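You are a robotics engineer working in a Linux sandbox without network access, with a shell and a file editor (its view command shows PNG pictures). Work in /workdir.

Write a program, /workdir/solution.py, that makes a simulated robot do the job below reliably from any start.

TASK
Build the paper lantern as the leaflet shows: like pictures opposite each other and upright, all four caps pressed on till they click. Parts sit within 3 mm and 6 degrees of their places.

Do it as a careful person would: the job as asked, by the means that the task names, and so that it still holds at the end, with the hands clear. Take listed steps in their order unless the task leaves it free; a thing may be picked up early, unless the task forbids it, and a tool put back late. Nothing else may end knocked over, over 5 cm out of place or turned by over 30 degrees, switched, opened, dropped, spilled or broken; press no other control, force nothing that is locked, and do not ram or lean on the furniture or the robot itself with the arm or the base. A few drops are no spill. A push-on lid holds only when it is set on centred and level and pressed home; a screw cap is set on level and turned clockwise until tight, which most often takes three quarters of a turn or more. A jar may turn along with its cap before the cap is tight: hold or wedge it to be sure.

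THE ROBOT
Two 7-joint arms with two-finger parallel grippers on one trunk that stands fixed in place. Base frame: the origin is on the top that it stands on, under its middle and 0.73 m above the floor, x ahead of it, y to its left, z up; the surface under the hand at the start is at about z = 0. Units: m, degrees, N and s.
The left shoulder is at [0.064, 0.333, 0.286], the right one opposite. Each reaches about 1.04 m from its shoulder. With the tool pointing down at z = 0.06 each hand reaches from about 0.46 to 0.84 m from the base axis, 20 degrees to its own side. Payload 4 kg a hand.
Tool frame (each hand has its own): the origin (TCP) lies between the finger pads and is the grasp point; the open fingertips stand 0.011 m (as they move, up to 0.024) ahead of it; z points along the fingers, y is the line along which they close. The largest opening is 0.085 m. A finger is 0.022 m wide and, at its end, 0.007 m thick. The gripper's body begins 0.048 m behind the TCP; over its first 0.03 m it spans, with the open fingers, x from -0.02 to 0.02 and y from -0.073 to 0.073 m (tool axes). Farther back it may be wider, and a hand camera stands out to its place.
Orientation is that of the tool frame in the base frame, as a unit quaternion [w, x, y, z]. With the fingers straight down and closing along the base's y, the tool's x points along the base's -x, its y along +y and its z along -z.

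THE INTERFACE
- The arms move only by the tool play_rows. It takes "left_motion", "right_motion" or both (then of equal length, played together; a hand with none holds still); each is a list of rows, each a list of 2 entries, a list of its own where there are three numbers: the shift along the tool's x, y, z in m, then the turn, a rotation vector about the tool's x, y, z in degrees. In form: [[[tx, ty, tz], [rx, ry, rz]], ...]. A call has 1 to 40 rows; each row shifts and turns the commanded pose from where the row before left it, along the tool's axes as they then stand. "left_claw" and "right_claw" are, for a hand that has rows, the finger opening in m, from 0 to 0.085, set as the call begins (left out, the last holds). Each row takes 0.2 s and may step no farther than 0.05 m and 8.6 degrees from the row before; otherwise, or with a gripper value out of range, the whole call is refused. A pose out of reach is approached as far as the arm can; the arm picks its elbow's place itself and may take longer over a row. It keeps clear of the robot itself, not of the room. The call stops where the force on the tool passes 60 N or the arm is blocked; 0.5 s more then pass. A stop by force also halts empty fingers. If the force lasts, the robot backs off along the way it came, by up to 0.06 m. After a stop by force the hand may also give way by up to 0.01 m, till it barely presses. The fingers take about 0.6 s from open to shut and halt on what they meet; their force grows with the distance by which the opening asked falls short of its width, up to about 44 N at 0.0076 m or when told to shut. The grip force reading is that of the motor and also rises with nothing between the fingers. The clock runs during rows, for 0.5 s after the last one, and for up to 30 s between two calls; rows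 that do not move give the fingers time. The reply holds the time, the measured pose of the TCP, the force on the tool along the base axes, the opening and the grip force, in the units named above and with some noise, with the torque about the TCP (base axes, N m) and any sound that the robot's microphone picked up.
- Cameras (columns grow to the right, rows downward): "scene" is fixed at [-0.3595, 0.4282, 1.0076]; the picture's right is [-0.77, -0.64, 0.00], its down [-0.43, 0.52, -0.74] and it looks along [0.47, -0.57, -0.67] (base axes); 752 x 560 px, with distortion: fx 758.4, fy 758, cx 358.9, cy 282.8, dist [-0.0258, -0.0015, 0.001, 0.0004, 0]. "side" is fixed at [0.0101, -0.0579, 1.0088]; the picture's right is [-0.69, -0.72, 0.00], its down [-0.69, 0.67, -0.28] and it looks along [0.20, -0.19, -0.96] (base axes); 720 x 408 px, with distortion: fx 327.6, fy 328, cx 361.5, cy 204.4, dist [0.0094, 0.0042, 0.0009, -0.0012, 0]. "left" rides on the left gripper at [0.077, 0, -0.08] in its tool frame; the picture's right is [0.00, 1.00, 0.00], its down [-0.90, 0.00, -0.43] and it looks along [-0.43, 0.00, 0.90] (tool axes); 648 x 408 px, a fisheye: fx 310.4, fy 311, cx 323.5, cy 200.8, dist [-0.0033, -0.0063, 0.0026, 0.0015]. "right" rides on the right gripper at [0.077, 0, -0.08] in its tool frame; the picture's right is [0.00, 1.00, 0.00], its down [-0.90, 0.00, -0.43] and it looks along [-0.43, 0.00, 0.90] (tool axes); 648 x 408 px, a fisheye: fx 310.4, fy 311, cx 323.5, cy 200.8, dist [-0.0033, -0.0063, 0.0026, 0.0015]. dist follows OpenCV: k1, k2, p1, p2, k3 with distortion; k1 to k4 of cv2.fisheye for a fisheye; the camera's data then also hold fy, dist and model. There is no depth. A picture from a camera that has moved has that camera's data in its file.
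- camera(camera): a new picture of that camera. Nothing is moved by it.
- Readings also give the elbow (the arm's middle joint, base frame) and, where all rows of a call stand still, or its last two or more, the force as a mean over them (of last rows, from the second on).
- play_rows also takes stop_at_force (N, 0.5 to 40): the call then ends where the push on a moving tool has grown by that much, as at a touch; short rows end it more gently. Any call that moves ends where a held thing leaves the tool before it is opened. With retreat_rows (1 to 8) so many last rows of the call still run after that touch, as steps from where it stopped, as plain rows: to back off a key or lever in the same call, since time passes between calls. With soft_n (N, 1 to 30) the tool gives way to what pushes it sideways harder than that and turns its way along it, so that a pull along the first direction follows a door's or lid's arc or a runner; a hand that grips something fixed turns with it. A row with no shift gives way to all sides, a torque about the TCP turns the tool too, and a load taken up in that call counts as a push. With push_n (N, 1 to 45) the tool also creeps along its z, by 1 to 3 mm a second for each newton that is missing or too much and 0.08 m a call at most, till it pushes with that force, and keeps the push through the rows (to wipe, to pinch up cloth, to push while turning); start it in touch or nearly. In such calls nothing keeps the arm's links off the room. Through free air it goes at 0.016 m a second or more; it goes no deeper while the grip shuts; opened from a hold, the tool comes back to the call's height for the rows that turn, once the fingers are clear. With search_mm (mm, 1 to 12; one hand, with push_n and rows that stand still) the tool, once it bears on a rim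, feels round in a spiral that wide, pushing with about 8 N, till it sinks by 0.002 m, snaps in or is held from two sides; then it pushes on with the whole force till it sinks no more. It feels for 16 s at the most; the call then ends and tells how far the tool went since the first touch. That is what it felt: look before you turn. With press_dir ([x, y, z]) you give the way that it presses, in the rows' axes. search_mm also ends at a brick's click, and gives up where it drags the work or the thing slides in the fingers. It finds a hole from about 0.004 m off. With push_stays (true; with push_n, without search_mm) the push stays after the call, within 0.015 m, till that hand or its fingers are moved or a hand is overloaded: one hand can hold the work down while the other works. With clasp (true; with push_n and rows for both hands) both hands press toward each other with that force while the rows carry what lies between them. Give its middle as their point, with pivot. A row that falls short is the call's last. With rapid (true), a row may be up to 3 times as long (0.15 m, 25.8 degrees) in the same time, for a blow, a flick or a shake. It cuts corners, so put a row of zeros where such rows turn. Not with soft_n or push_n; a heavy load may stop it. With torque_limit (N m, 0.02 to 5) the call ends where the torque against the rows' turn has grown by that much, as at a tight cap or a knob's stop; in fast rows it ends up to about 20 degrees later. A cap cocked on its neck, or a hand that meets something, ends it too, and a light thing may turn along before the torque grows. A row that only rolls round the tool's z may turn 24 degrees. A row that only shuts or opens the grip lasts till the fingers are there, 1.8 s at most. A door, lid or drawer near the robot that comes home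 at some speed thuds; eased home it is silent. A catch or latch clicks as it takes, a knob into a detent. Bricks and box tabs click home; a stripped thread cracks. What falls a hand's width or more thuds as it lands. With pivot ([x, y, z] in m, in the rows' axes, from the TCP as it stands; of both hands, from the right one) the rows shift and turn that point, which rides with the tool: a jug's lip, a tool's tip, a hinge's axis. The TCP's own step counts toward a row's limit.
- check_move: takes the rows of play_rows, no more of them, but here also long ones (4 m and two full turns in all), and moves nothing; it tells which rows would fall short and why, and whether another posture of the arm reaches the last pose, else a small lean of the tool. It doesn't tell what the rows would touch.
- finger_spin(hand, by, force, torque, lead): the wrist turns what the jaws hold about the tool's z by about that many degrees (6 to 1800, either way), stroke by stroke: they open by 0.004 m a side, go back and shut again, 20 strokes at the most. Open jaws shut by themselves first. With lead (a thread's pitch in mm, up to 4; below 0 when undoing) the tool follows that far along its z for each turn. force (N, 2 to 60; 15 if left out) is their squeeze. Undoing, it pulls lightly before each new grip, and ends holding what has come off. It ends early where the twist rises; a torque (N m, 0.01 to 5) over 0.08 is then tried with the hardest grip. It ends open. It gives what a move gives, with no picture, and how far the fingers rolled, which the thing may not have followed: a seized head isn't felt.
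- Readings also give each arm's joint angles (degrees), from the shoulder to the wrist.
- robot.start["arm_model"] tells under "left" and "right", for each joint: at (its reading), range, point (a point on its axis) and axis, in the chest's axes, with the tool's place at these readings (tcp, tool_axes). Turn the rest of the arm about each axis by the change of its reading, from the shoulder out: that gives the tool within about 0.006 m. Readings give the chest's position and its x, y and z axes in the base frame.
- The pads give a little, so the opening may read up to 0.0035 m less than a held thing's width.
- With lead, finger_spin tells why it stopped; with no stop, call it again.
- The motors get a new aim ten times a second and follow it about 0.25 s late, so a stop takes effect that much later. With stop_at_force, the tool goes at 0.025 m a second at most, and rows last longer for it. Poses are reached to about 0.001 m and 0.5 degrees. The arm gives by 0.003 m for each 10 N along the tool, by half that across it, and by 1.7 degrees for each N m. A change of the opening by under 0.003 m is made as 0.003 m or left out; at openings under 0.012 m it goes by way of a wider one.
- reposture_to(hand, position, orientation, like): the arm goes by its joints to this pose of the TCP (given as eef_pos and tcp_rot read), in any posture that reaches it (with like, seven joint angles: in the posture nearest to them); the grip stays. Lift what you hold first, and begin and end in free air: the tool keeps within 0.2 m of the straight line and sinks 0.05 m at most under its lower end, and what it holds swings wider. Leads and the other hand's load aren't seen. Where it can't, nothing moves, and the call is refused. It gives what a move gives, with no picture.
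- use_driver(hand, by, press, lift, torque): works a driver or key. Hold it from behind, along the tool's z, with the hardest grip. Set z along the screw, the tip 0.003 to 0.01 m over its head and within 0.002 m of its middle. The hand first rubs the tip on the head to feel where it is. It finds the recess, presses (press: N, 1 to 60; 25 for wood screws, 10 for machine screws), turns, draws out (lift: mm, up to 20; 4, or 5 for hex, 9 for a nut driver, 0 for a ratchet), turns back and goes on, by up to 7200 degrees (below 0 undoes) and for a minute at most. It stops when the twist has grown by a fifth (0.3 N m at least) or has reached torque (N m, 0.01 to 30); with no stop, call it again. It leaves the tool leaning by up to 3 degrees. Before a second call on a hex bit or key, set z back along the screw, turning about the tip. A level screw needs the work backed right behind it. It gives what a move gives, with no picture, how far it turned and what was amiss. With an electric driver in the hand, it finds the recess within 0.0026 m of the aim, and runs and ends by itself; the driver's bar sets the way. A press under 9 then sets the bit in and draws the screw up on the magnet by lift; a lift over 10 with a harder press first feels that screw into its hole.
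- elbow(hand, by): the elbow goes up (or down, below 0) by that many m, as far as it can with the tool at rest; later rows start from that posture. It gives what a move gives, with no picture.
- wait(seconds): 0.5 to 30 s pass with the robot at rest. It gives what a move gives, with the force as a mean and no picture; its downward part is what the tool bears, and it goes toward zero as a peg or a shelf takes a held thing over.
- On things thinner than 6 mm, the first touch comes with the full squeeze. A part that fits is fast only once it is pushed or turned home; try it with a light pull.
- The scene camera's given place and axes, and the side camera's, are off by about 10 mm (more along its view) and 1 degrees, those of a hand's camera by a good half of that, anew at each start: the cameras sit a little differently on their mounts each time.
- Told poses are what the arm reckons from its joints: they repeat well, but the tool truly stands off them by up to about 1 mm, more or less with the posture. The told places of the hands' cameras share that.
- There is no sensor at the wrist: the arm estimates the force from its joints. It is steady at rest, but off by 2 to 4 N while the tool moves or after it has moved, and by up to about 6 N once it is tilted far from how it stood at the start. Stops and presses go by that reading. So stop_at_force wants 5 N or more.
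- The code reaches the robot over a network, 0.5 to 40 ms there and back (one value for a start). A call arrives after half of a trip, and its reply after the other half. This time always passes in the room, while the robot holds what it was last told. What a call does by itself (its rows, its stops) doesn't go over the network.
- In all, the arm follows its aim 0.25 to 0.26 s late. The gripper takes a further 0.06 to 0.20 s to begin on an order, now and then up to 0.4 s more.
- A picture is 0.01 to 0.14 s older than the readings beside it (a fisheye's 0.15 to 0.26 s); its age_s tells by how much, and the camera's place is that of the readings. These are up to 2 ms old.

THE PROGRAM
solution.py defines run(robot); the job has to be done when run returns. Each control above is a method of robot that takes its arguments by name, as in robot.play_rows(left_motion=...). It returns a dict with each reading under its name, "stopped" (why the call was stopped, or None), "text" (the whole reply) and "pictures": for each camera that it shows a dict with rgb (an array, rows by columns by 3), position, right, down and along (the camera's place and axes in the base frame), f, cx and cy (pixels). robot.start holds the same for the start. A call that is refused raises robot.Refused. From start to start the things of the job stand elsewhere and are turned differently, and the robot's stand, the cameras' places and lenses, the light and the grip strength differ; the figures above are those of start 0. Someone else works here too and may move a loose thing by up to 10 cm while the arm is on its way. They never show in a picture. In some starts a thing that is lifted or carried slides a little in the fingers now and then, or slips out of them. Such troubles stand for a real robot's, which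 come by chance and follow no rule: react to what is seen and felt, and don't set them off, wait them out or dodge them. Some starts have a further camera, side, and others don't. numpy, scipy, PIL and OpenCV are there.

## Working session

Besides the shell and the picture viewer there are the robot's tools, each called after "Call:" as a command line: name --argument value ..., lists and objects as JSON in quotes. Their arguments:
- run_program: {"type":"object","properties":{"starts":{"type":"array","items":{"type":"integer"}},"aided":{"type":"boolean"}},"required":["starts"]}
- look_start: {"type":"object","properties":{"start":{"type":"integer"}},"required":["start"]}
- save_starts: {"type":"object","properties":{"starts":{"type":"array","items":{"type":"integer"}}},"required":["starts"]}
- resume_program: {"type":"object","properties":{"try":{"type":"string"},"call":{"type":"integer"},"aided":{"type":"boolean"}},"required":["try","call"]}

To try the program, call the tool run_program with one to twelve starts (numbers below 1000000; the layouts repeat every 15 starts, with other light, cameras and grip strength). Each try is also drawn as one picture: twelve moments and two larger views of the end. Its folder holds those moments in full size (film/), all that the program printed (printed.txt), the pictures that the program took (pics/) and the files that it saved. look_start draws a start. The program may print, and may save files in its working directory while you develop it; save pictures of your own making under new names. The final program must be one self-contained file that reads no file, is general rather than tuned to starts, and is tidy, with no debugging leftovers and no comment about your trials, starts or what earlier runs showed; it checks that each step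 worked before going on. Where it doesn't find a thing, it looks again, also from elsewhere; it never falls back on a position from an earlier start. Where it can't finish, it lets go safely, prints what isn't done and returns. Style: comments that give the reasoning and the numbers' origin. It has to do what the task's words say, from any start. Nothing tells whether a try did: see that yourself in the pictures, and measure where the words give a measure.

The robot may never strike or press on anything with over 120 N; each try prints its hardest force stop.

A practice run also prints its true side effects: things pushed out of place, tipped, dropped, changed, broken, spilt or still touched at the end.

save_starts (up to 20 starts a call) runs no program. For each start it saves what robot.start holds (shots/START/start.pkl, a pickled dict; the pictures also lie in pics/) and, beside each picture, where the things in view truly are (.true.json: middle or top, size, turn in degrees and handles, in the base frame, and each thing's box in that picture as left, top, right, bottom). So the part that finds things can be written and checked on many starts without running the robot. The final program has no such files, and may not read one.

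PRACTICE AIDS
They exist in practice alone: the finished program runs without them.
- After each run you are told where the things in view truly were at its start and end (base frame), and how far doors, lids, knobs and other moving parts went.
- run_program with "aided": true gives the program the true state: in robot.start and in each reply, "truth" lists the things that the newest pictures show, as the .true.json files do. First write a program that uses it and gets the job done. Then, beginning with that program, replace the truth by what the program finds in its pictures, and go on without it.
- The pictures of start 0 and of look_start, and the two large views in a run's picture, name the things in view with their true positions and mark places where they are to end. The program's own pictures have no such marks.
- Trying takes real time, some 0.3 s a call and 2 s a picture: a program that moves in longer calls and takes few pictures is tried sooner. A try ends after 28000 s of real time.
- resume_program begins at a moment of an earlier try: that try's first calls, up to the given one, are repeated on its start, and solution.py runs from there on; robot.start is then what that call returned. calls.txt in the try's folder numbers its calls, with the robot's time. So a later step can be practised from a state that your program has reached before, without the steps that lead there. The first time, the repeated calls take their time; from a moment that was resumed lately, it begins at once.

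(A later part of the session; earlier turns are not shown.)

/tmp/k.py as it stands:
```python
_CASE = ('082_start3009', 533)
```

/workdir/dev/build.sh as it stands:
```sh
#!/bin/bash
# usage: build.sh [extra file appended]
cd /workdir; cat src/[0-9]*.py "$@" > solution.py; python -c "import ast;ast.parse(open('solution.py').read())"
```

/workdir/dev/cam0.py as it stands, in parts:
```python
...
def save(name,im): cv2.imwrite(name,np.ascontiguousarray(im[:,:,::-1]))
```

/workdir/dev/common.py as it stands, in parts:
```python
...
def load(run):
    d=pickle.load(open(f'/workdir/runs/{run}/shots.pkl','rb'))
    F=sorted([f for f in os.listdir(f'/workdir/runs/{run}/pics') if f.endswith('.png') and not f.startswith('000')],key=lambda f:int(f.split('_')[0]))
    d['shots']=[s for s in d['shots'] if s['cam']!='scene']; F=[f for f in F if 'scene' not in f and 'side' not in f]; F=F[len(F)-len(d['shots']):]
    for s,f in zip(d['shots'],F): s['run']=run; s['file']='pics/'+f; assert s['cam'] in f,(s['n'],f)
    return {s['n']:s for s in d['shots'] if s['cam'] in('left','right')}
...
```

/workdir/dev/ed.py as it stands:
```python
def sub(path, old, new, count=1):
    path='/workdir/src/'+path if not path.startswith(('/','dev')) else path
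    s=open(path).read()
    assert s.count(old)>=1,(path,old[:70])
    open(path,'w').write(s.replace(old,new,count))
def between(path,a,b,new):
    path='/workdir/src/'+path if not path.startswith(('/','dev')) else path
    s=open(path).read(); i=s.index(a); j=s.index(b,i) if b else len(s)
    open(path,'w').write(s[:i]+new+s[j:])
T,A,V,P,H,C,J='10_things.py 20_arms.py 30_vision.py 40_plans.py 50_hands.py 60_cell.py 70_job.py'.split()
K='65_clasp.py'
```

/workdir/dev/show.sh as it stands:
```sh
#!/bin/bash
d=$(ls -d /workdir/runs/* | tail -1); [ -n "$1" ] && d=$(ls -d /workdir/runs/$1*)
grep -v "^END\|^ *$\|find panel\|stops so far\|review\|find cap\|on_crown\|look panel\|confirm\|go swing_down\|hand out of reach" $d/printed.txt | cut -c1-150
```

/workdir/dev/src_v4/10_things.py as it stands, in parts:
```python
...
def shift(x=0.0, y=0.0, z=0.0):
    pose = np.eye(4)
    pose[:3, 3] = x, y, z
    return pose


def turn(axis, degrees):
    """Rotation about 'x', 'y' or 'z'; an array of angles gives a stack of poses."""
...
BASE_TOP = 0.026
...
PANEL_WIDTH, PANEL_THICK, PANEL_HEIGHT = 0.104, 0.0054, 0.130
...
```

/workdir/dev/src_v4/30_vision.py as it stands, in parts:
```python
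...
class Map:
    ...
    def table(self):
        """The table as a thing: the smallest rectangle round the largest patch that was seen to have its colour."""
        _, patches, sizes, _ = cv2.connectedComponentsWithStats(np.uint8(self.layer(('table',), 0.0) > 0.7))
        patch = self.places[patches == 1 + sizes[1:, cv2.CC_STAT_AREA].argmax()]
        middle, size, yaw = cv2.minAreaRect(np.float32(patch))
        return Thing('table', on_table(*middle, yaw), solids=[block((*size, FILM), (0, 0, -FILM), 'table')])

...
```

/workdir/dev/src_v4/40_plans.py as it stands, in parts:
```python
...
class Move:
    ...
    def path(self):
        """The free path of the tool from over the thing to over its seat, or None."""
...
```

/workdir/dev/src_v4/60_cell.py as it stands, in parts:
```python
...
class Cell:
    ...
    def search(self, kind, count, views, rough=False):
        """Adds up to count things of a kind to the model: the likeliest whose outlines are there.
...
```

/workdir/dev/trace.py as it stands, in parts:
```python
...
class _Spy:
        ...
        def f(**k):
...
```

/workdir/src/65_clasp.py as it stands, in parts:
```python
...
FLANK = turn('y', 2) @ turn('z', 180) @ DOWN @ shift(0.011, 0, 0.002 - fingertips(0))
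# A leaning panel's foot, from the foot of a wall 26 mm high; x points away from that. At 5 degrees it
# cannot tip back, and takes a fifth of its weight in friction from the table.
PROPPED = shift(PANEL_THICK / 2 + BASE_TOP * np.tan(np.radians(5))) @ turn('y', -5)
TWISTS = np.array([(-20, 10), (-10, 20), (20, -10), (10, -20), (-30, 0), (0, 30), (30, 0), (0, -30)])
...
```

```bash
cd /workdir && dev/show.sh | tail -70
```

```text
CASE 082_start3009 533
CLASP 0.13 0.15 54 [ 0 10] [20 10] [ 0 20] 50 [0.291 0.221 0.084] tilt -90.00000000002545
    [92] come panel(1) 0.79 by [0.7 0.3 0. ] 0.1 err [ 2.1  1.2 -0.3] -0.2 t90 toadstool
   [127] go stand_up gap -4.0 leans [ 0 10] z 0.150 F 8.2 slack 0.1 
   [128] go stand_up gap -4.0 leans [20 10] z 0.150 F 10.0 slack 0.1 
   tilt -75.8 line [-32.3  -2.4  64.9]
   tilt -56.8 line [-33.1  -1.5  64.5]
   tilt -38.5 line [-33.3  -0.4  64.5]
   tilt -0.1 line [-33.    2.5  64.6]
   [147] go lean gap -2.0 leans [58.479 48.479] z 0.088 F 5.6 slack 0.2 
   [148] go lean gap -2.0 leans [58.479 48.479] z 0.088 F 5.9 slack 0.2 
   [149] go lean gap -2.0 leans [58.479 48.479] z 0.085 F 5.7 slack 0.3 
   [150] go stand_up gap 8.0 leans [58.479 48.479] z 0.085 F -1.1 slack 14.3 [([0.269, 0.229, 0.041], -12.0, 90)]
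   [151] go stand_up gap 8.0 leans [58.479 48.479] z 0.150 F 0.4 slack 14.0 [([0.269, 0.229, 0.041], -12.0, 90)]
   truth err [ 37.2 -12.4  10.8] -4.8 t90 toadstool
Going on after this: the panel had to be stood up
MOVE [258] t=1069 left panel [0.256 0.166 0.041] to base cost 117 lean 69/30 cpu 58.3
    [267] fetch panel(1) 0.96 by [-0.6  0.1 -0. ] 0.1 err [-0.   0.5 -0.1] 0.1 t90 toadstool
    [282] fit_held panel(1) 0.86 by [0.5 0.  0.3] 0.3 err [-0.1 -0.8  0.6] 0.1 t91 toadstool
    [288] fit_held panel(1) 0.89 by [-0.1  0.2 -0. ] 0.1 err [-0.1  0.2 -1.3] -0.3 t0 toadstool
    [296] fit_face panel(1) 0.87 by [0.7 0.1 0.3] 0.3 err [ 0.6  0.3 -0.9] -0.3 t0 toadstool
    [296] fit_face panel(1) 0.87 by [ 0.  -0.1  0.1] 0.0 err [ 0.7  0.2 -0.9] -0.3 t0 toadstool
    [296] look_at_held base(6) 0.89 by [ 0. -0.  0.] 0.2 err [1.  0.6 0.1] 0.0 t0 
    [325] check_part base(7) 0.82 by [ 0.9 -0.3 -0. ] 0.1 err [1.9 0.3 0.1] -0.0 t0 
    [325] check_part panel(1) 0.96 by [ 0.3 -0.7  0.5] 0.9 err [ 1.3 -0.4  0.5] 0.5 t0 toadstool
  [334] t=1215.6 play_rows stopped in row 12 (right hand): the force on the tool change [] [0.5504, -0.2244, 0.0161] F [1.3, -2.5, 2.4] 0.0851 0.1
Going on after this: the panel had to be dragged to where both hands reach it
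CLASP 0.13 0.23 67 [20  0] [ 30 -20] [ 10 -10] 40 [ 0.388 -0.181  0.084] tilt 89.99999999996712
    [397] come panel(1) 0.92 by [ 2.4  0.5 -0. ] 0.1 err [ 3.5 -0.1 -0.3] -0.3 t90 toadstool
   [432] go stand_up gap -5.0 leans [20  0] z 0.230 F 8.1 slack -0.9 
   [433] go stand_up gap -5.0 leans [ 30 -20] z 0.230 F 9.7 slack -1.4 
   tilt 75.4 line [32.  -0.4 65.1]
   tilt 58.6 line [31.8 -1.2 65.2]
   tilt 46.4 line [31.9 -1.7 65.2]
   tilt 2.0 line [33.3 -1.9 65.1]
   [453] go lean gap -2.5 leans [-16.381 -66.381] z 0.089 F 5.1 slack -1.1 
   [454] go lean gap -2.5 leans [-16.381 -66.381] z 0.089 F 4.7 slack -0.6 
   [455] go lean gap -2.5 leans [-16.381 -66.381] z 0.086 F 5.2 slack -0.9 
   [456] go stand_up gap 8.0 leans [-16.381 -66.381] z 0.086 F -1.1 slack 12.9 [([0.387, -0.195, 0.052], -85.0, 90), ([0.39, -0.262, 0.071], 94.0, 2)]
   [457] go stand_up gap 8.0 leans [-16.381 -66.381] z 0.230 F -0.5 slack 13.8 [([0.387, -0.195, 0.052], -85.0, 90), ([0.39, -0.262, 0.071], 94.0, 2)]
   truth err [ 1.9 -1.4 -0.2] -1.0 t90 toadstool
Going on after this: the panel had to be stood up
MOVE [477] t=1431 right panel [ 0.324 -0.201  0.052] to panel rack cost 153 lean 30/60 cpu 1.3
    [481] fetch panel(1) 0.97 by [-0.3  0.4  0. ] 0.0 err [ 1.8 -0.1 -0.2] -0.5 t90 toadstool
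    [496] fit_held panel(1) 0.99 by [-0.3 -0.2  0.2] 0.3 err [ 1.6 -0.5 -0.3] 1.4 t90 toadstool
    [503] fit_held panel(1) 0.90 by [0.1 0.  0.2] 0.2 err [0.4 0.1 1.4] -0.1 t0 toadstool
    [515] fit_face panel(1) 0.76 by [-0.   0.5 -1. ] 0.2 err [0.3 0.7 0.4] -0.1 t0 toadstool
    [515] fit_face panel(1) 0.76 by [-0.  0.  0.] 0.0 err [0.3 0.7 0.5] -0.1 t0 toadstool
    [515] look_at_held panel rack(3) 0.80 by [ 0.3 -1.1  0. ] 0.0 err [ 1.5 -1.6  0. ] 0.2 t0 
  [538] t=1509.2 play_rows stopped in row 4 (right hand): the force on the tool changed [] [0.4419, -0.3084, 0.095] F [-0.8, -2.3, 0.5] 0.0053 30.5
    [542] check_part panel rack(4) 0.85 by [0.1 0.5 0. ] 0.0 err [ 1.6 -1.1  0. ] 0.2 t0 
    [542] check_part panel(1) 0.96 by [ 0.1  0.1 -0. ] 0.4 err [ 1.  1. -0.] 0.3 t0 toadstool
MOVE [542] t=1512 right panel [ 0.439 -0.26   0.006] to base cost 4 lean 0/0 cpu 0.6
    [548] fetch panel rack(4) 0.79 by [-0.1  0.7  0. ] 0.1 err [ 1.5 -0.4  0. ] 0.1 t0 
    [548] fetch panel(1) 0.98 by [ 0.3 -0.8  0. ] 0.2 err [ 1.2  0.8 -0. ] 0.2 t0 toadstool
    [563] fit_held panel(1) 0.96 by [ 0.6 -0.4 -0.1] 0.4 err [ 0.4 -0.5  0.2] -0.0 t0 toadstool
    [568] fit_held panel(1) 0.95 by [ 0.7 -0.6  0.2] 0.5 err [ 0.8 -0.7 -0.2] 0.2 t0 toadstool
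    [576] fit_face panel(1) 0.91 by [1.  0.4 0.5] 0.4 err [ 1.8 -0.2  1.3] 0.2 t0 toadstool
    [576] fit_face panel(1) 0.90 by [-0.   0.1  0. ] 0.1 err [ 1.7 -0.1  1.4] 0.2 t0 toadstool
    [576] look_at_held base(7) 0.84 by [-0.1 -0.7  0. ] 0.1 err [ 1.3 -0.4  0.1] -0.0 t0 
    [606] check_part base(8) 0.84 by [-0.1  0.3  0. ] 0.0 err [ 1.1 -0.   0.1] -0.1 t0 
    [606] check_part panel(1) 0.90 by [-0.2  0.6  0.1] 0.1 err [-0.1 -0.5  0.1] 0.0 t0 toadstool
STUCK DONE
real time 874 s, cpu 175 s
```

View /workdir/runs/091_start3009/film.png

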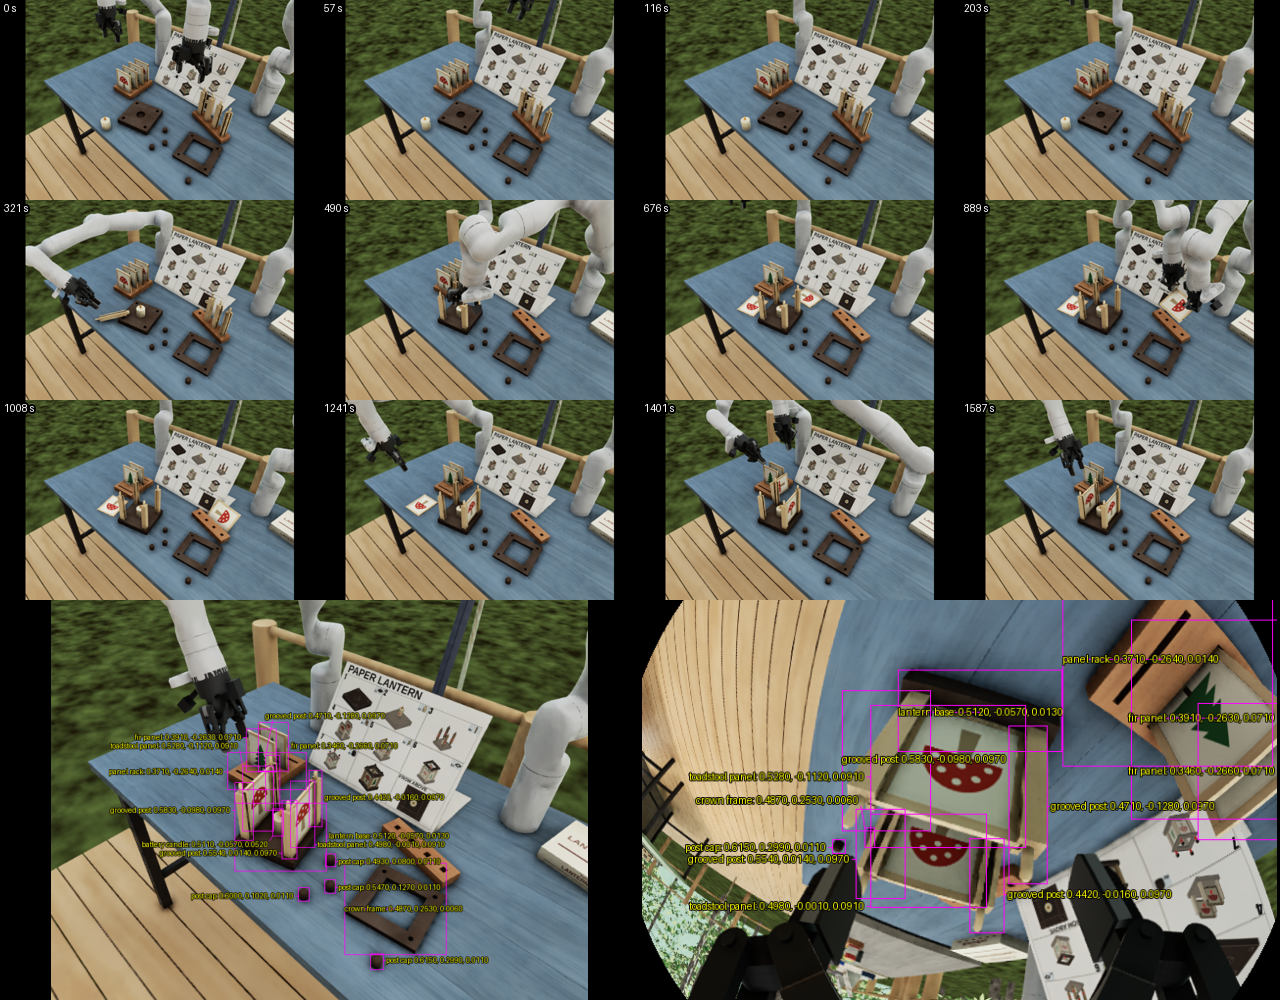

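```bash
cd /workdir && ls runs/091_start3009 runs/091_start3009/film; ls runs/091_start3009/pics | head -80 | tr '\n' ' '; sed -n '675,690p' runs/091_start3009/calls.txt | cut -c1-200; grep -c . runs/091_start3009/calls.txt
```

```text
runs/091_start3009:
calls.txt
film
film.png
log.txt
pics
printed.txt
shots.pkl
solution.py

runs/091_start3009/film:
00_0s.png
01_57s.png
02_116s.png
03_203s.png
04_321s.png
05_490s.png
06_676s.png
07_889s.png
08_1008s.png
09_1241s.png
10_1401s.png
11_1587s.png
1028_left.json 1028_left.png 1029_right.json 1029_right.png 1036_left.json 1036_left.png 1037_right.json 1037_right.png 1042_left.json 1042_left.png 1043_right.json 1043_right.png 1046_left.json 1046_left.png 1047_right.json 1047_right.png 1052_scene.json 1052_scene.png 1054_scene.json 1054_scene.png 1064_right.json 1064_right.png 1069_right.json 1069_right.png 1074_right.json 1074_right.png 1078_right.json 1078_right.png 1093_right.json 1093_right.png 1100_right.json 1100_right.png 1107_left.json 1107_left.png 1140_right.json 1140_right.png 1146_right.json 1146_right.png 1161_right.json 1161_right.png 1166_right.json 1166_right.png 1171_left.json 1171_left.png 1201_right.json 1201_right.png 1205_right.json 1205_right.png 1206_scene.json 1206_scene.png 591_right.json 591_right.png 596_right.json 596_right.png 601_right.json 601_right.png 609_left.json 609_left.png 615_left.json 615_left.png 622_left.json 622_left.png 626_left.json 626_left.png 636_right.json 636_right.png 642_right.json 642_right.png 646_right.json 646_right.png 651_right.json 651_right.png 673_left.json 673_left.png 675_right.json 675_right.png 713_left.json 713_left.png 714_right.json 714_right.png 675 894.3 s camera
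676 894.6 s check_move
677 898.1 s play_rows
678 898.1 s camera
679 898.1 s camera
680 900.8 s play_rows
681 902.1 s play_rows
682 903.2 s play_rows
683 904.7 s play_rows
684 904.7 s camera
685 907.5 s play_rows
686 907.5 s camera
687 907.7 s check_move
688 910.2 s play_rows
689 914.4 s reposture_to
690 918.5 s reposture_to
1144
```

```bash
cd /workdir && ls runs/091_start3009/pics | grep png | sort -n | tr '\n' ' '; python - <<'E'
from PIL import Image
import glob,re
fs=sorted(glob.glob('runs/091_start3009/pics/*.png'),key=lambda f:int(re.search(r'/(\d+)_',f[20:]).group(1)))
sel=[f for f in fs if 728<=int(re.search(r'/(\d+)_',f[20:]).group(1))<=775]
print(sel)
ims=[Image.open(f).convert('RGB').resize((540,340)) for f in sel[:9]]
W=Image.new('RGB',(540*3,340*3))
for i,im in enumerate(ims): W.paste(im,(540*(i%3),340*(i//3)))
W.save('/tmp/m.png')
E
```

```text
591_right.png 596_right.png 601_right.png 609_left.png 615_left.png 622_left.png 626_left.png 636_right.png 642_right.png 646_right.png 651_right.png 673_left.png 675_right.png 713_left.png 714_right.png 722_left.png 723_right.png 726_left.png 727_right.png 730_left.png 731_right.png 736_scene.png 738_scene.png 749_left.png 755_left.png 760_left.png 770_right.png 774_right.png 780_right.png 784_right.png 795_left.png 800_left.png 805_left.png 809_left.png 815_right.png 820_right.png 824_right.png 828_right.png 833_right.png 837_right.png 841_right.png 848_right.png 857_left.png 873_left.png 879_left.png 884_right.png 913_left.png 917_left.png 933_right.png 940_right.png 946_right.png 951_right.png 956_right.png 962_right.png 966_right.png 989_left.png 991_right.png 1028_left.png 1029_right.png 1036_left.png 1037_right.png 1042_left.png 1043_right.png 1046_left.png 1047_right.png 1052_scene.png 1054_scene.png 1064_right.png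 1069_right.png 1074_right.png 1078_right.png 1093_right.png 1100_right.png 1107_left.png 1140_right.png 1146_right.png 1161_right.png 1166_right.png 1171_left.png 1201_right.png 1205_right.png 1206_scene.png ['runs/091_start3009/pics/730_left.png', 'runs/091_start3009/pics/731_right.png', 'runs/091_start3009/pics/736_scene.png', 'runs/091_start3009/pics/738_scene.png', 'runs/091_start3009/pics/749_left.png', 'runs/091_start3009/pics/755_left.png', 'runs/091_start3009/pics/760_left.png', 'runs/091_start3009/pics/770_right.png', 'runs/091_start3009/pics/774_right.png']
```

View /tmp/m.png

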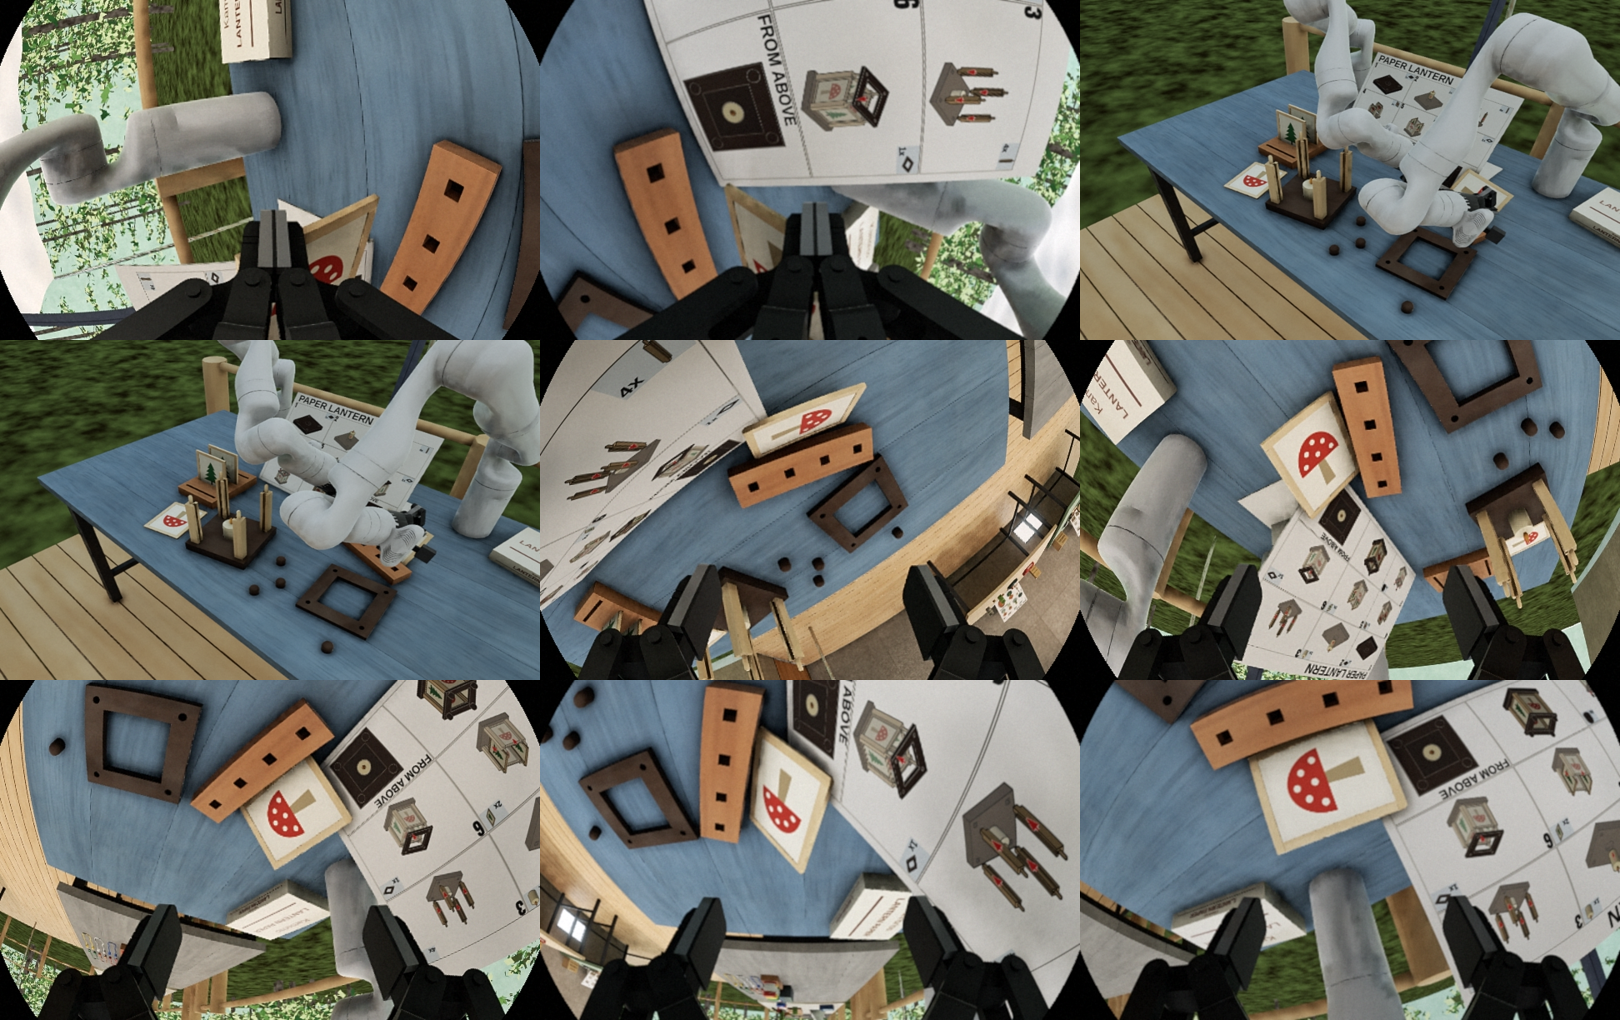

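```bash
cd /workdir && cat dev/resume.py | head -50; grep -n "shots" dev/trace.py | head; grep -n "^def \|^class \|    def " src/30_vision.py src/60_cell.py src/50_hands.py
```

```text
# ===== development: go on from a saved model =====
def restored(robot, run, n):
    shots = _pk.load(open('/workdir/runs/%s/shots.pkl' % run, 'rb'))['shots']
    s = [x for x in shots if x['n'] <= n and x['cam'] != 'scene'][-1]
    start = dict(_pk.load(open('/workdir/shots/0/start.pkl', 'rb'))); start.update(robot.start); robot.start = start
    c = Cell(robot); c.readings = robot.last = robot.wait(seconds=0.5); T = []
    for k, p, pic, host in s['things']: t = Thing(k, p.copy()); t.picture = pic; T.append(t)
    c.things = T
    for t, x in zip(T, s['things']):
        if x[3] is not None: t.seat = Seat(T[x[3]], inverse(T[x[3]].pose) @ t.pose, 0.014); t.seat = c.seat_of(t) or t.seat
        t.strayed = t.pose[2, 2] < 0.95
    for h, m in zip(c.hands, s['mounts']): h.mount = m.copy(); h.doubt = 0.003
    g = np.array([(x, y) for x in np.arange(0.1, 0.6, 0.02) for y in np.arange(-0.6, 0.6, 0.02)]); c.spots = g[np.argsort(length(g - (0.4, 0)))]
    return c
def _truth(name, far=0.02):
    return [(x['centre'], x['yaw'], x['tilt']) for x in _LOG['spy'].r.camera(camera='scene').get('truth') if name in x['name'] and x['tilt'] > 3]
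6:_LOG = {'shots': [], 'truth': None, 't0': _tm.time(), 'log': open('log.txt', 'w')}
26:                d.pop('rgb'); d['file'] = 'pics/%03d_%s.png' % (s.n, k['camera']); _LOG['shots'].append(d)
76:        _LOG['log'].close(); _pk.dump(dict(shots=_LOG['shots'], truth=_LOG['truth']), open('shots.pkl', 'wb'))
src/30_vision.py:22:def sample(image, pixels):
src/30_vision.py:28:class View:
src/30_vision.py:35:    def __init__(self, picture, hand, robot_balls):
src/30_vision.py:55:    def pose(self):
src/30_vision.py:59:    def eye(self):
src/30_vision.py:62:    def pixels(self, points):
src/30_vision.py:68:    def rays(self, pixels):
src/30_vision.py:77:    def grid_rays(self):
src/30_vision.py:80:    def enlarge(self, coarse):
src/30_vision.py:84:    def not_robot(self):
src/30_vision.py:91:    def colour(self, name):
src/30_vision.py:105:    def unexplained(self, things, table=None):
src/30_vision.py:112:    def sees(self, points, things):
src/30_vision.py:119:def pieces_of(things):
src/30_vision.py:123:def cast(eye, rays, things):
src/30_vision.py:142:def outline(view, group, things, spacing=3.0):
src/30_vision.py:184:def edges(view, points, normals, colours, reach):
src/30_vision.py:200:    def within(mask):
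src/30_vision.py:210:def filling(views, group, things):
src/30_vision.py:223:def sensitivity(view, points, normals, frame):
src/30_vision.py:242:class Guess:
src/30_vision.py:248:    def __init__(self, things, spread=FLAT, frame=None):
src/30_vision.py:254:    def frame(self):
src/30_vision.py:258:def fit(views, guesses, things, reach=8, hands=()):
src/30_vision.py:302:def agreement(views, guess, things):
src/30_vision.py:312:def best_fit(views, group, things, ways, frame=None, bonus=0.1, enough=0.8):
src/30_vision.py:330:class Map:
src/30_vision.py:333:    def __init__(self, views, known, middle, radius, cell=0.004, table=None):
src/30_vision.py:339:    def layer(self, colour, height):
src/30_vision.py:351:    def table(self):
src/30_vision.py:358:    def bare_spots(self):
src/30_vision.py:364:    def candidates(self, group, count):
src/30_vision.py:406:    def landings(self, thing, things, top, count=3):
src/30_vision.py:423:        def cells(points):
src/30_vision.py:427:        def rate(turns, places, borne):
src/60_cell.py:3:def modelled(kind, pose=np.eye(4)):
src/60_cell.py:10:def border_of(table, leaflet):
src/60_cell.py:20:def stands_in(part, seat):
src/60_cell.py:27:def groove_signs(views, post, things):
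src/60_cell.py:45:def picture_on(views, panel, things):
src/60_cell.py:66:class Cell:
src/60_cell.py:69:    def __init__(self, robot):
src/60_cell.py:81:    def call(self, control, **arguments):
src/60_cell.py:90:    def all(self, kind):
src/60_cell.py:93:    def the(self, kind):
src/60_cell.py:98:    def base(self):
src/60_cell.py:101:    def family(self, host):
src/60_cell.py:105:    def lose(self, thing):
src/60_cell.py:115:    def seat_of(self, part):
src/60_cell.py:125:    def take_seat(self, part):
src/60_cell.py:131:    def has_room(self, thing):
src/60_cell.py:137:    def stands_out(self, views, group):
src/60_cell.py:142:    def spare_seats(self, part):
src/60_cell.py:162:    def look_round(self, place, distance, bearings, slant=40):
src/60_cell.py:172:    def sweep(self, radius, swings):
src/60_cell.py:185:    def search(self, kind, count, views, rough=False):
src/60_cell.py:207:    def large_things(self):
src/60_cell.py:210:    def level_cameras(self, views):
src/60_cell.py:218:    def survey(self):
src/60_cell.py:247:    def calibrate(self, overview):
src/60_cell.py:265:    def inspect(self, kind):
src/60_cell.py:284:    def read(self, views, part):
src/60_cell.py:303:    def verify(self, views, thing):
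src/60_cell.py:326:    def review(self, place):
src/60_cell.py:346:    def find_lost(self, views, sweeps):
src/60_cell.py:352:    def find(self, group, views, sweeps):
src/60_cell.py:385:    def ways_home(self, part, pose):
src/60_cell.py:393:    def on_crown(self, views, cap):
src/60_cell.py:401:    def try_at(self, views, group, pose):
src/60_cell.py:430:    def confirm(self, group, least):
src/50_hands.py:8:def spaced(poses, pace, twist=8.0):
src/50_hands.py:18:def rows_through(poses):
src/50_hands.py:23:class Hand:
src/50_hands.py:26:    def __init__(self, cell, side):
src/50_hands.py:35:    def reading(self, name):
src/50_hands.py:39:    def tool(self):
src/50_hands.py:45:    def pads(self):
src/50_hands.py:51:    def joints(self):
src/50_hands.py:55:    def other(self):
src/50_hands.py:58:    def avoids(self, tool):
src/50_hands.py:61:    def raised(self, swing, roll=0.0):
src/50_hands.py:66:    def parked(self):
src/50_hands.py:69:    def room(self, without=(), planning=False):
src/50_hands.py:75:    def tool_balls(self, opening=None):
src/50_hands.py:80:    def balls(self):
src/50_hands.py:88:    def look(self):
src/50_hands.py:95:    def command(self, control, **arguments):
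src/50_hands.py:106:    def play(self, rows, opening=None, **guards):
src/50_hands.py:112:    def holds(self, thing):
src/50_hands.py:117:    def set_fingers(self, opening):
src/50_hands.py:120:    def grasp(self, thing, grip):
src/50_hands.py:127:    def straight(self, target, pace=0.03):
src/50_hands.py:131:    def settle(self, target):
src/50_hands.py:139:    def feel(self, target, force):
src/50_hands.py:143:    def creep(self, target, force):
src/50_hands.py:156:    def can_follow(self, poses):
src/50_hands.py:164:    def posture(self):
src/50_hands.py:170:    def lift_elbow(self):
src/50_hands.py:175:    def travel(self, target, opening=None):
src/50_hands.py:197:    def reposture(self, q):
src/50_hands.py:210:    def rise(self):
src/50_hands.py:222:    def park(self):
src/50_hands.py:231:    def go(self, target, opening=None, alone=True):
src/50_hands.py:245:    def aims(self, target, distances, roll=None):
src/50_hands.py:257:    def aim_at(self, target, distance, opening, slant=0.0, bearing=0.0, roll=None):
src/50_hands.py:273:    def view_of(self, target, distance, slant=0.0, bearing=0.0, roll=None):
src/50_hands.py:279:    def view_of_face(self, panel):
src/50_hands.py:300:    def steady_look(self):
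src/50_hands.py:306:def thinned(poses, count=30):
```

```bash
cd /workdir && sed -n 236,328p src/30_vision.py; sed -n 300,345p src/60_cell.py; sed -n 10,40p dev/trace.py; python - <<'E'
import pickle,numpy as np
S=pickle.load(open('runs/091_start3009/shots.pkl','rb'))['shots']
for s in S:
    for k,p,pic,host in s['things']:
        if k=='post rack': print(s['n'],s['cam'],np.round(p[:3,3]*1e3,1),round(np.degrees(np.arctan2(p[1,0],p[0,0])),1)) if s['n']<260 else None
E
```

```text
BLUR = 0.5      # pixels by which an edge may seem to lie too far out or in
WORTH = 0.3     # of one outline point, against an error of one pixel: neighbours share their errors
FEW = 6         # so many outline points tell as much as no evidence
SPECK = 400     # so few pixels of a thing tell nothing about it


class Guess:
    """Things that move together and may be off by spread; the frame's axes are the table's unless given.

    A fit leaves here how many points of their outline are in sight, and the share that met an edge.
    """

    def __init__(self, things, spread=FLAT, frame=None):
        self.things, self.spread = things, spread
        self.local = inverse(things[0].pose) @ (shift(*things[0].middle) if frame is None else frame)
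        self.points, self.share = 0, 0.0

    @property
    def frame(self):
        return self.things[0].pose @ self.local


def fit(views, guesses, things, reach=8, hands=()):
    """Moves the guessed things until their outlines lie on the edges in the pictures.

    Edges are sought within reach pixels. The mounts of the cameras of hands are fitted too, and so
    is the width that blur adds to each outline, which would else pass for nearness.
    Gives the first guess back.
    """
    spreads = np.array([guess.spread for guess in guesses] + [MOUNT] * len(hands), float)
    spreads = np.c_[spreads[:, :3], np.radians(spreads[:, 3:]), np.full(len(spreads), BLUR)]
    total = np.zeros(spreads.shape)
    for reach in (reach, max(3, reach // 2), 3):
        found = []
        for view, (number, guess) in itertools.product(views, enumerate(guesses)):
            points, normals, colours = outline(view, guess.things, things)
            if len(points):
                moves = np.zeros((len(points),) + spreads.shape)
                moves[:, number, :6], moves[:, number, 6] = sensitivity(view, points, normals, guess.frame), 1
                if view.hand in hands:
                    moves[:, len(guesses) + hands.index(view.hand), :6] = -sensitivity(view, points, normals, view.pose)
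                found.append(((moves * spreads).reshape(len(points), -1), *edges(view, points, normals, colours, reach),
                              np.full(len(points), number)))
        if not found:
            return guesses[0]
        moves, offsets, strength, numbers = (np.concatenate(column) for column in zip(*found))
        step, each = np.zeros(spreads.size), np.arange(len(moves))
        for width in np.repeat(np.geomspace(reach / 1.5, 0.7, 6), 2):
            weights = strength / (1 + ((offsets - (moves @ step)[:, None]) / width) ** 2) ** 2
            best = weights.argmax(1)
            weight = weights[each, best] * WORTH
            step = np.linalg.solve(moves.T @ (moves * weight[:, None]) + np.eye(len(step)),
                                   moves.T @ (weight * offsets[each, best]) - total.ravel())
        total[:, :6] += step.reshape(spreads.shape)[:, :6]
        changes = step.reshape(spreads.shape) * spreads
        for guess, change in zip(guesses, changes):
            move_group(guess.things, guess.frame @ nudge(change) @ inverse(guess.local))
        for hand, change in zip(hands, changes[len(guesses):]):
            hand.mount = hand.mount @ nudge(change)
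    met = ((strength > 0.2) & (np.abs(offsets - (moves @ step)[:, None]) < 1.3)).any(1)
    for number, guess in enumerate(guesses):
        guess.points = (numbers == number).sum()
        guess.share = met[numbers == number].sum() / max(1, guess.points)
    return guesses[0]


def agreement(views, guess, things):
    """How well a fitted guess agrees with the pictures, from 0 to 1.

    A thing in its true place reaches 0.55 or more. Where little of its outline stands out, its
    colour has to speak alone.
    """
    share = (guess.share * guess.points + 0.8 * FEW) / (guess.points + FEW)
    return share * filling(views, guess.things, things)[0]


def best_fit(views, group, things, ways, frame=None, bonus=0.1, enough=0.8):
    """Fits a group in several ways, keeps the best and gives its agreement.

    A way is a start pose for the group's first thing, a spread and a reach. The first way is the
    likeliest: it is kept if it agrees well enough, or unless another agrees better by bonus.
    """
    results = []
    for start, spread, reach in ways:
        move_group(group, start)
        guess = fit(views, [Guess(group, spread, frame)], things, reach)
        results.append((agreement(views, guess, things), group[0].pose))
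        if results[0][0] > enough:
            break
    score, pose = max(results, key=lambda result: result[0] + bonus * (result is results[0]))
    move_group(group, pose)
    return score


    # ----------------------------------------------------------------------------- second looks

    def verify(self, views, thing):
        """Corrects a thing by pictures, and tells whether it is still there; if not, it is lost.

        What the pictures show too little of is left as it is. A dark part on the dark crown or base
        has little outline to agree with.
        """
        group, before = self.family(thing), thing.pose
        if filling(views, group, self.things)[1] < SPECK:
            return True
        if thing.host is None:
            there = best_fit(views, group, self.things, [(before, STEADY, 5), (before, FLAT, 12)]) > 0.4
        else:
            ways = self.ways_home(thing, before) if thing.host is self.base else [(before, PLAY[thing.kind], 4)]
            score = best_fit(views, group, self.things, ways + [(before, ASKEW, 10)], before, bonus=0.2)
            strict = thing.kind == 'panel' and thing.host is self.base      # askew, most of its face still agrees
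            there = score > (0.62 if strict else 0.5 if thing.tone == 'pale' else 0.3)
            if thing.kind == 'post' and not thing.built_in:
                self.read(views, thing)
            self.take_seat(thing)
        if not there:
            self.lose(thing)
        return there

    def review(self, place):
        """Looks again at the loose things round a place, and finds those that are lost.

        What has fallen is sought first, as it may cover things that are still in their places.
        What is built in counts as loose until panels hold the posts and hide the candle.
        """
        views = self.look_round(place * (1, 1, 0) + (0, 0, 0.05), 0.22, (180, 60, 300))
        walled = any(panel.built_in for panel in self.all('panel'))
        loose = [thing for thing in self.things if (thing.kind in HANDLING or thing.seats)
                 and not (thing.built_in and walled) and all(thing is not hand.held for hand in self.hands)
                 and length((thing.place - place)[:2]) < 0.25]
        self.find_lost(views, [])
        for thing in sorted(loose, key=lambda thing: thing.host is not None):
            if thing in self.things:
                self.verify(views, thing)
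        self.find_lost(views, SWEEPS)
        if self.lost:
            raise Stuck(f'a {self.lost[0][0].kind} is nowhere to be seen')
        self.doubted = None

        r = f(*a, **k); after(r, *a, **k); return r
    setattr(cls, name, g)
class _Spy:
    def __init__(s, r): s.r = r; s.start = r.start; s.Refused = r.Refused; s.n = 0; s.last = r.start
    def __getattr__(s, name):
        def f(**k):
            s.n += 1
            try: r = getattr(s.r, name)(**k)
            except s.r.Refused as e: print('  REFUSED', name, e); raise
            if r.get('truth'): _LOG['truth'] = r['truth']
            if name == 'camera':
                d = dict(r['pictures'][k['camera']]); cell = _LOG.get('cell')
                d.update(cam=k['camera'], truth=r.get('truth'), n=s.n, state={a: b for a, b in s.last.items() if a not in ('pictures', 'truth', 'text')},
                         tag='/'.join(_sys._getframe(i).f_code.co_name for i in (3, 4)),
                         things=[(t.kind, t.pose.copy(), t.picture, cell.things.index(t.host) if t.host in cell.things else None) for t in cell.things], mounts=[h.mount.copy() for h in cell.hands],
                         held=[None if h.held is None else cell.things.index(h.held) for h in cell.hands])
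                d.pop('rgb'); d['file'] = 'pics/%03d_%s.png' % (s.n, k['camera']); _LOG['shots'].append(d)
            elif name == 'check_move':
                if 'every row is in reach' not in r['text']: print('  [%d] CHECK' % s.n, r['text'][:420].replace('\n', ' | '), 'joints', s.last[list(k)[0].split('_')[0] + '_joint angles'])
            else:
                s.last = r
                h = k.get('hand') or list(k)[0].split('_')[0]
                if h in ('left', 'right'):
                    rows = k.get(h + '_motion') or []; tot = np.sum([x[0] for x in rows], 0) * 1e3 if rows else ''
                    T = next(x for x in _LOG['cell'].hands if x.side == h); _LOG['cell'].readings = r
                    print(s.n, '%.1f' % r['time_s'], h[0], '<'.join(_sys._getframe(i).f_code.co_name for i in range(3, 8) if _sys._getframe(i).f_code.co_name[0] != '<' and _sys._getframe(i).f_code.co_name != 'play'), len(rows), np.round(tot, 1) if rows else '', k.get(h + '_claw', ''), '->', r[h + '_eef_pos'], 'lean %.1f yaw %.1f' % (lean_of(T.tool), yaw_of(T.tool)),
                          'F', r[h + '_contact_force'], 'op', r[h + '_opening'], r[h + '_grasp_force'], 'q', np.round(r[h + '_joint angles']).astype(int).tolist(), r['stopped'] or '', file=_LOG['log'])
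                ex = [l[:110] for l in r['text'].split('\n') if not l.startswith(('left_', 'right_', 'chest', 'time_s', 'stopped', 'head pan')) and 'joints allow a turn' not in l]
                if r['stopped'] or ex:
                    h = k.get('hand') or list(k)[0].split('_')[0]
                    print('  [%d] t=%.1f %s' % (s.n, r['time_s'], name), (r['stopped'] or '')[:60], ex, r[h + '_eef_pos'], 'F', r[h + '_contact_force'], r[h + '_opening'], r[h + '_grasp_force'])
11 right [331.5 209.    0. ] 73.2
16 right [331.5 209.    0. ] 73.2
21 right [331.5 209.    0. ] 73.2
29 left [331.5 209.    0. ] 73.2
34 left [331.5 209.    0. ] 73.2
41 left [331.5 209.    0. ] 73.2
45 left [331.5 209.    0. ] 73.2
54 right [331.5 209.    0. ] 73.2
60 right [331.5 209.    0. ] 73.2
64 right [331.5 209.    0. ] 73.2
69 right [331.5 209.    0. ] 73.2
90 left [331.5 209.    0. ] 73.2
92 right [331.5 209.    0. ] 73.2
129 left [331.5 209.    0. ] 73.2
130 right [331.5 209.    0. ] 73.2
137 left [331.5 209.    0. ] 73.2
138 right [331.5 209.    0. ] 73.2
141 left [331.5 209.    0. ] 73.2
142 right [331.5 209.    0. ] 73.2
145 left [331.5 209.    0. ] 73.2
146 right [331.5 209.    0. ] 73.2
162 left [331.5 209.    0. ] 73.2
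168 left [331.5 209.    0. ] 73.2
173 left [331.5 209.    0. ] 73.2
182 right [333.8 208.2   0. ] 73.5
186 right [333.8 208.2   0. ] 73.5
192 right [333.8 208.2   0. ] 73.5
196 right [333.8 208.2   0. ] 73.5
207 left [333.8 208.2   0. ] 73.5
212 left [333.8 208.2   0. ] 73.5
216 left [333.8 208.2   0. ] 73.5
220 left [333.8 208.2   0. ] 73.5
226 right [333.8 208.2   0. ] 73.5
231 right [333.8 208.2   0. ] 73.5
235 right [333.8 208.2   0. ] 73.5
239 right [333.8 208.2   0. ] 73.5
244 right [333.8 208.2   0. ] 73.5
248 right [333.8 208.2   0. ] 73.5
252 right [333.8 208.2   0. ] 73.5
258 right [333.8 208.2   0. ] 73.5
```

```bash
cd /workdir && python - <<'E'
import sys; sys.path.insert(0,'dev')
from ed import *
sub(K,"""At 5 degrees it
# cannot tip back, and takes a fifth of its weight in friction from the table.
PROPPED = shift(PANEL_THICK / 2 + BASE_TOP * np.tan(np.radians(5))) @ turn('y', -5)""",
"""At 7 degrees it does
# not tip back though the wall be 3 mm off, and takes only a third of its weight in friction from the table.
PROPPED = shift(PANEL_THICK / 2 + BASE_TOP * np.tan(np.radians(7))) @ turn('y', -7)""")
E
cat dev/drop.py; echo "_CHANCE, _MOST = {'panel':0.15}, 1" > /tmp/k.py; dev/build.sh dev/trace.py dev/drop.py /tmp/k.py
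```

```text
# ===== development: let parts fall on purpose =====
import zlib as _zl
_DROP = {'rng': None, 'count': 0}
_play = Hand.play
def _dropping(self, rows, opening=None, **guards):
    if _DROP['rng'] is None:
        _DROP['rng'] = np.random.default_rng(_zl.crc32(str(self.cell.robot.start['left_joint angles']).encode() + self.cell.robot.start['pictures']['scene']['rgb'].tobytes()[:5000]))
    names = [_sys._getframe(i).f_code.co_name for i in (1, 2, 3)]
    if self.held is not None and names == ['travel', 'go', 'deliver'] and not self.held.strayed and _DROP['count'] < _MOST:
        kind = self.held.kind
        if _DROP['rng'].uniform() < _CHANCE.get(kind, 0):
            k = int(_DROP['rng'].uniform(0.05, 0.9) * len(rows)); _DROP['count'] += 1
            _play(self, rows[:k]) if k else None
            print('NOTE dropping', kind, 'at', place_of(self.tool), 'call', _LOG['spy'].n)
            try: return _play(self, rows[k:k + 3] + [STILL] * 2, HANDLING[kind].width + 0.008)
            finally:
                _LOG['spy'].r.wait(seconds=2)
                print('NOTE lies', [(x['centre'], x['tilt']) for x in _LOG['spy'].r.camera(camera='scene').get('truth') or [] if _NAMES[kind] in x['name'] and 'rack' not in x['name'] and not any(length(t.middle - x['centre']) < 0.008 for t in self.cell.all(kind))])
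    return _play(self, rows, opening, **guards)
Hand.play = _dropping
```

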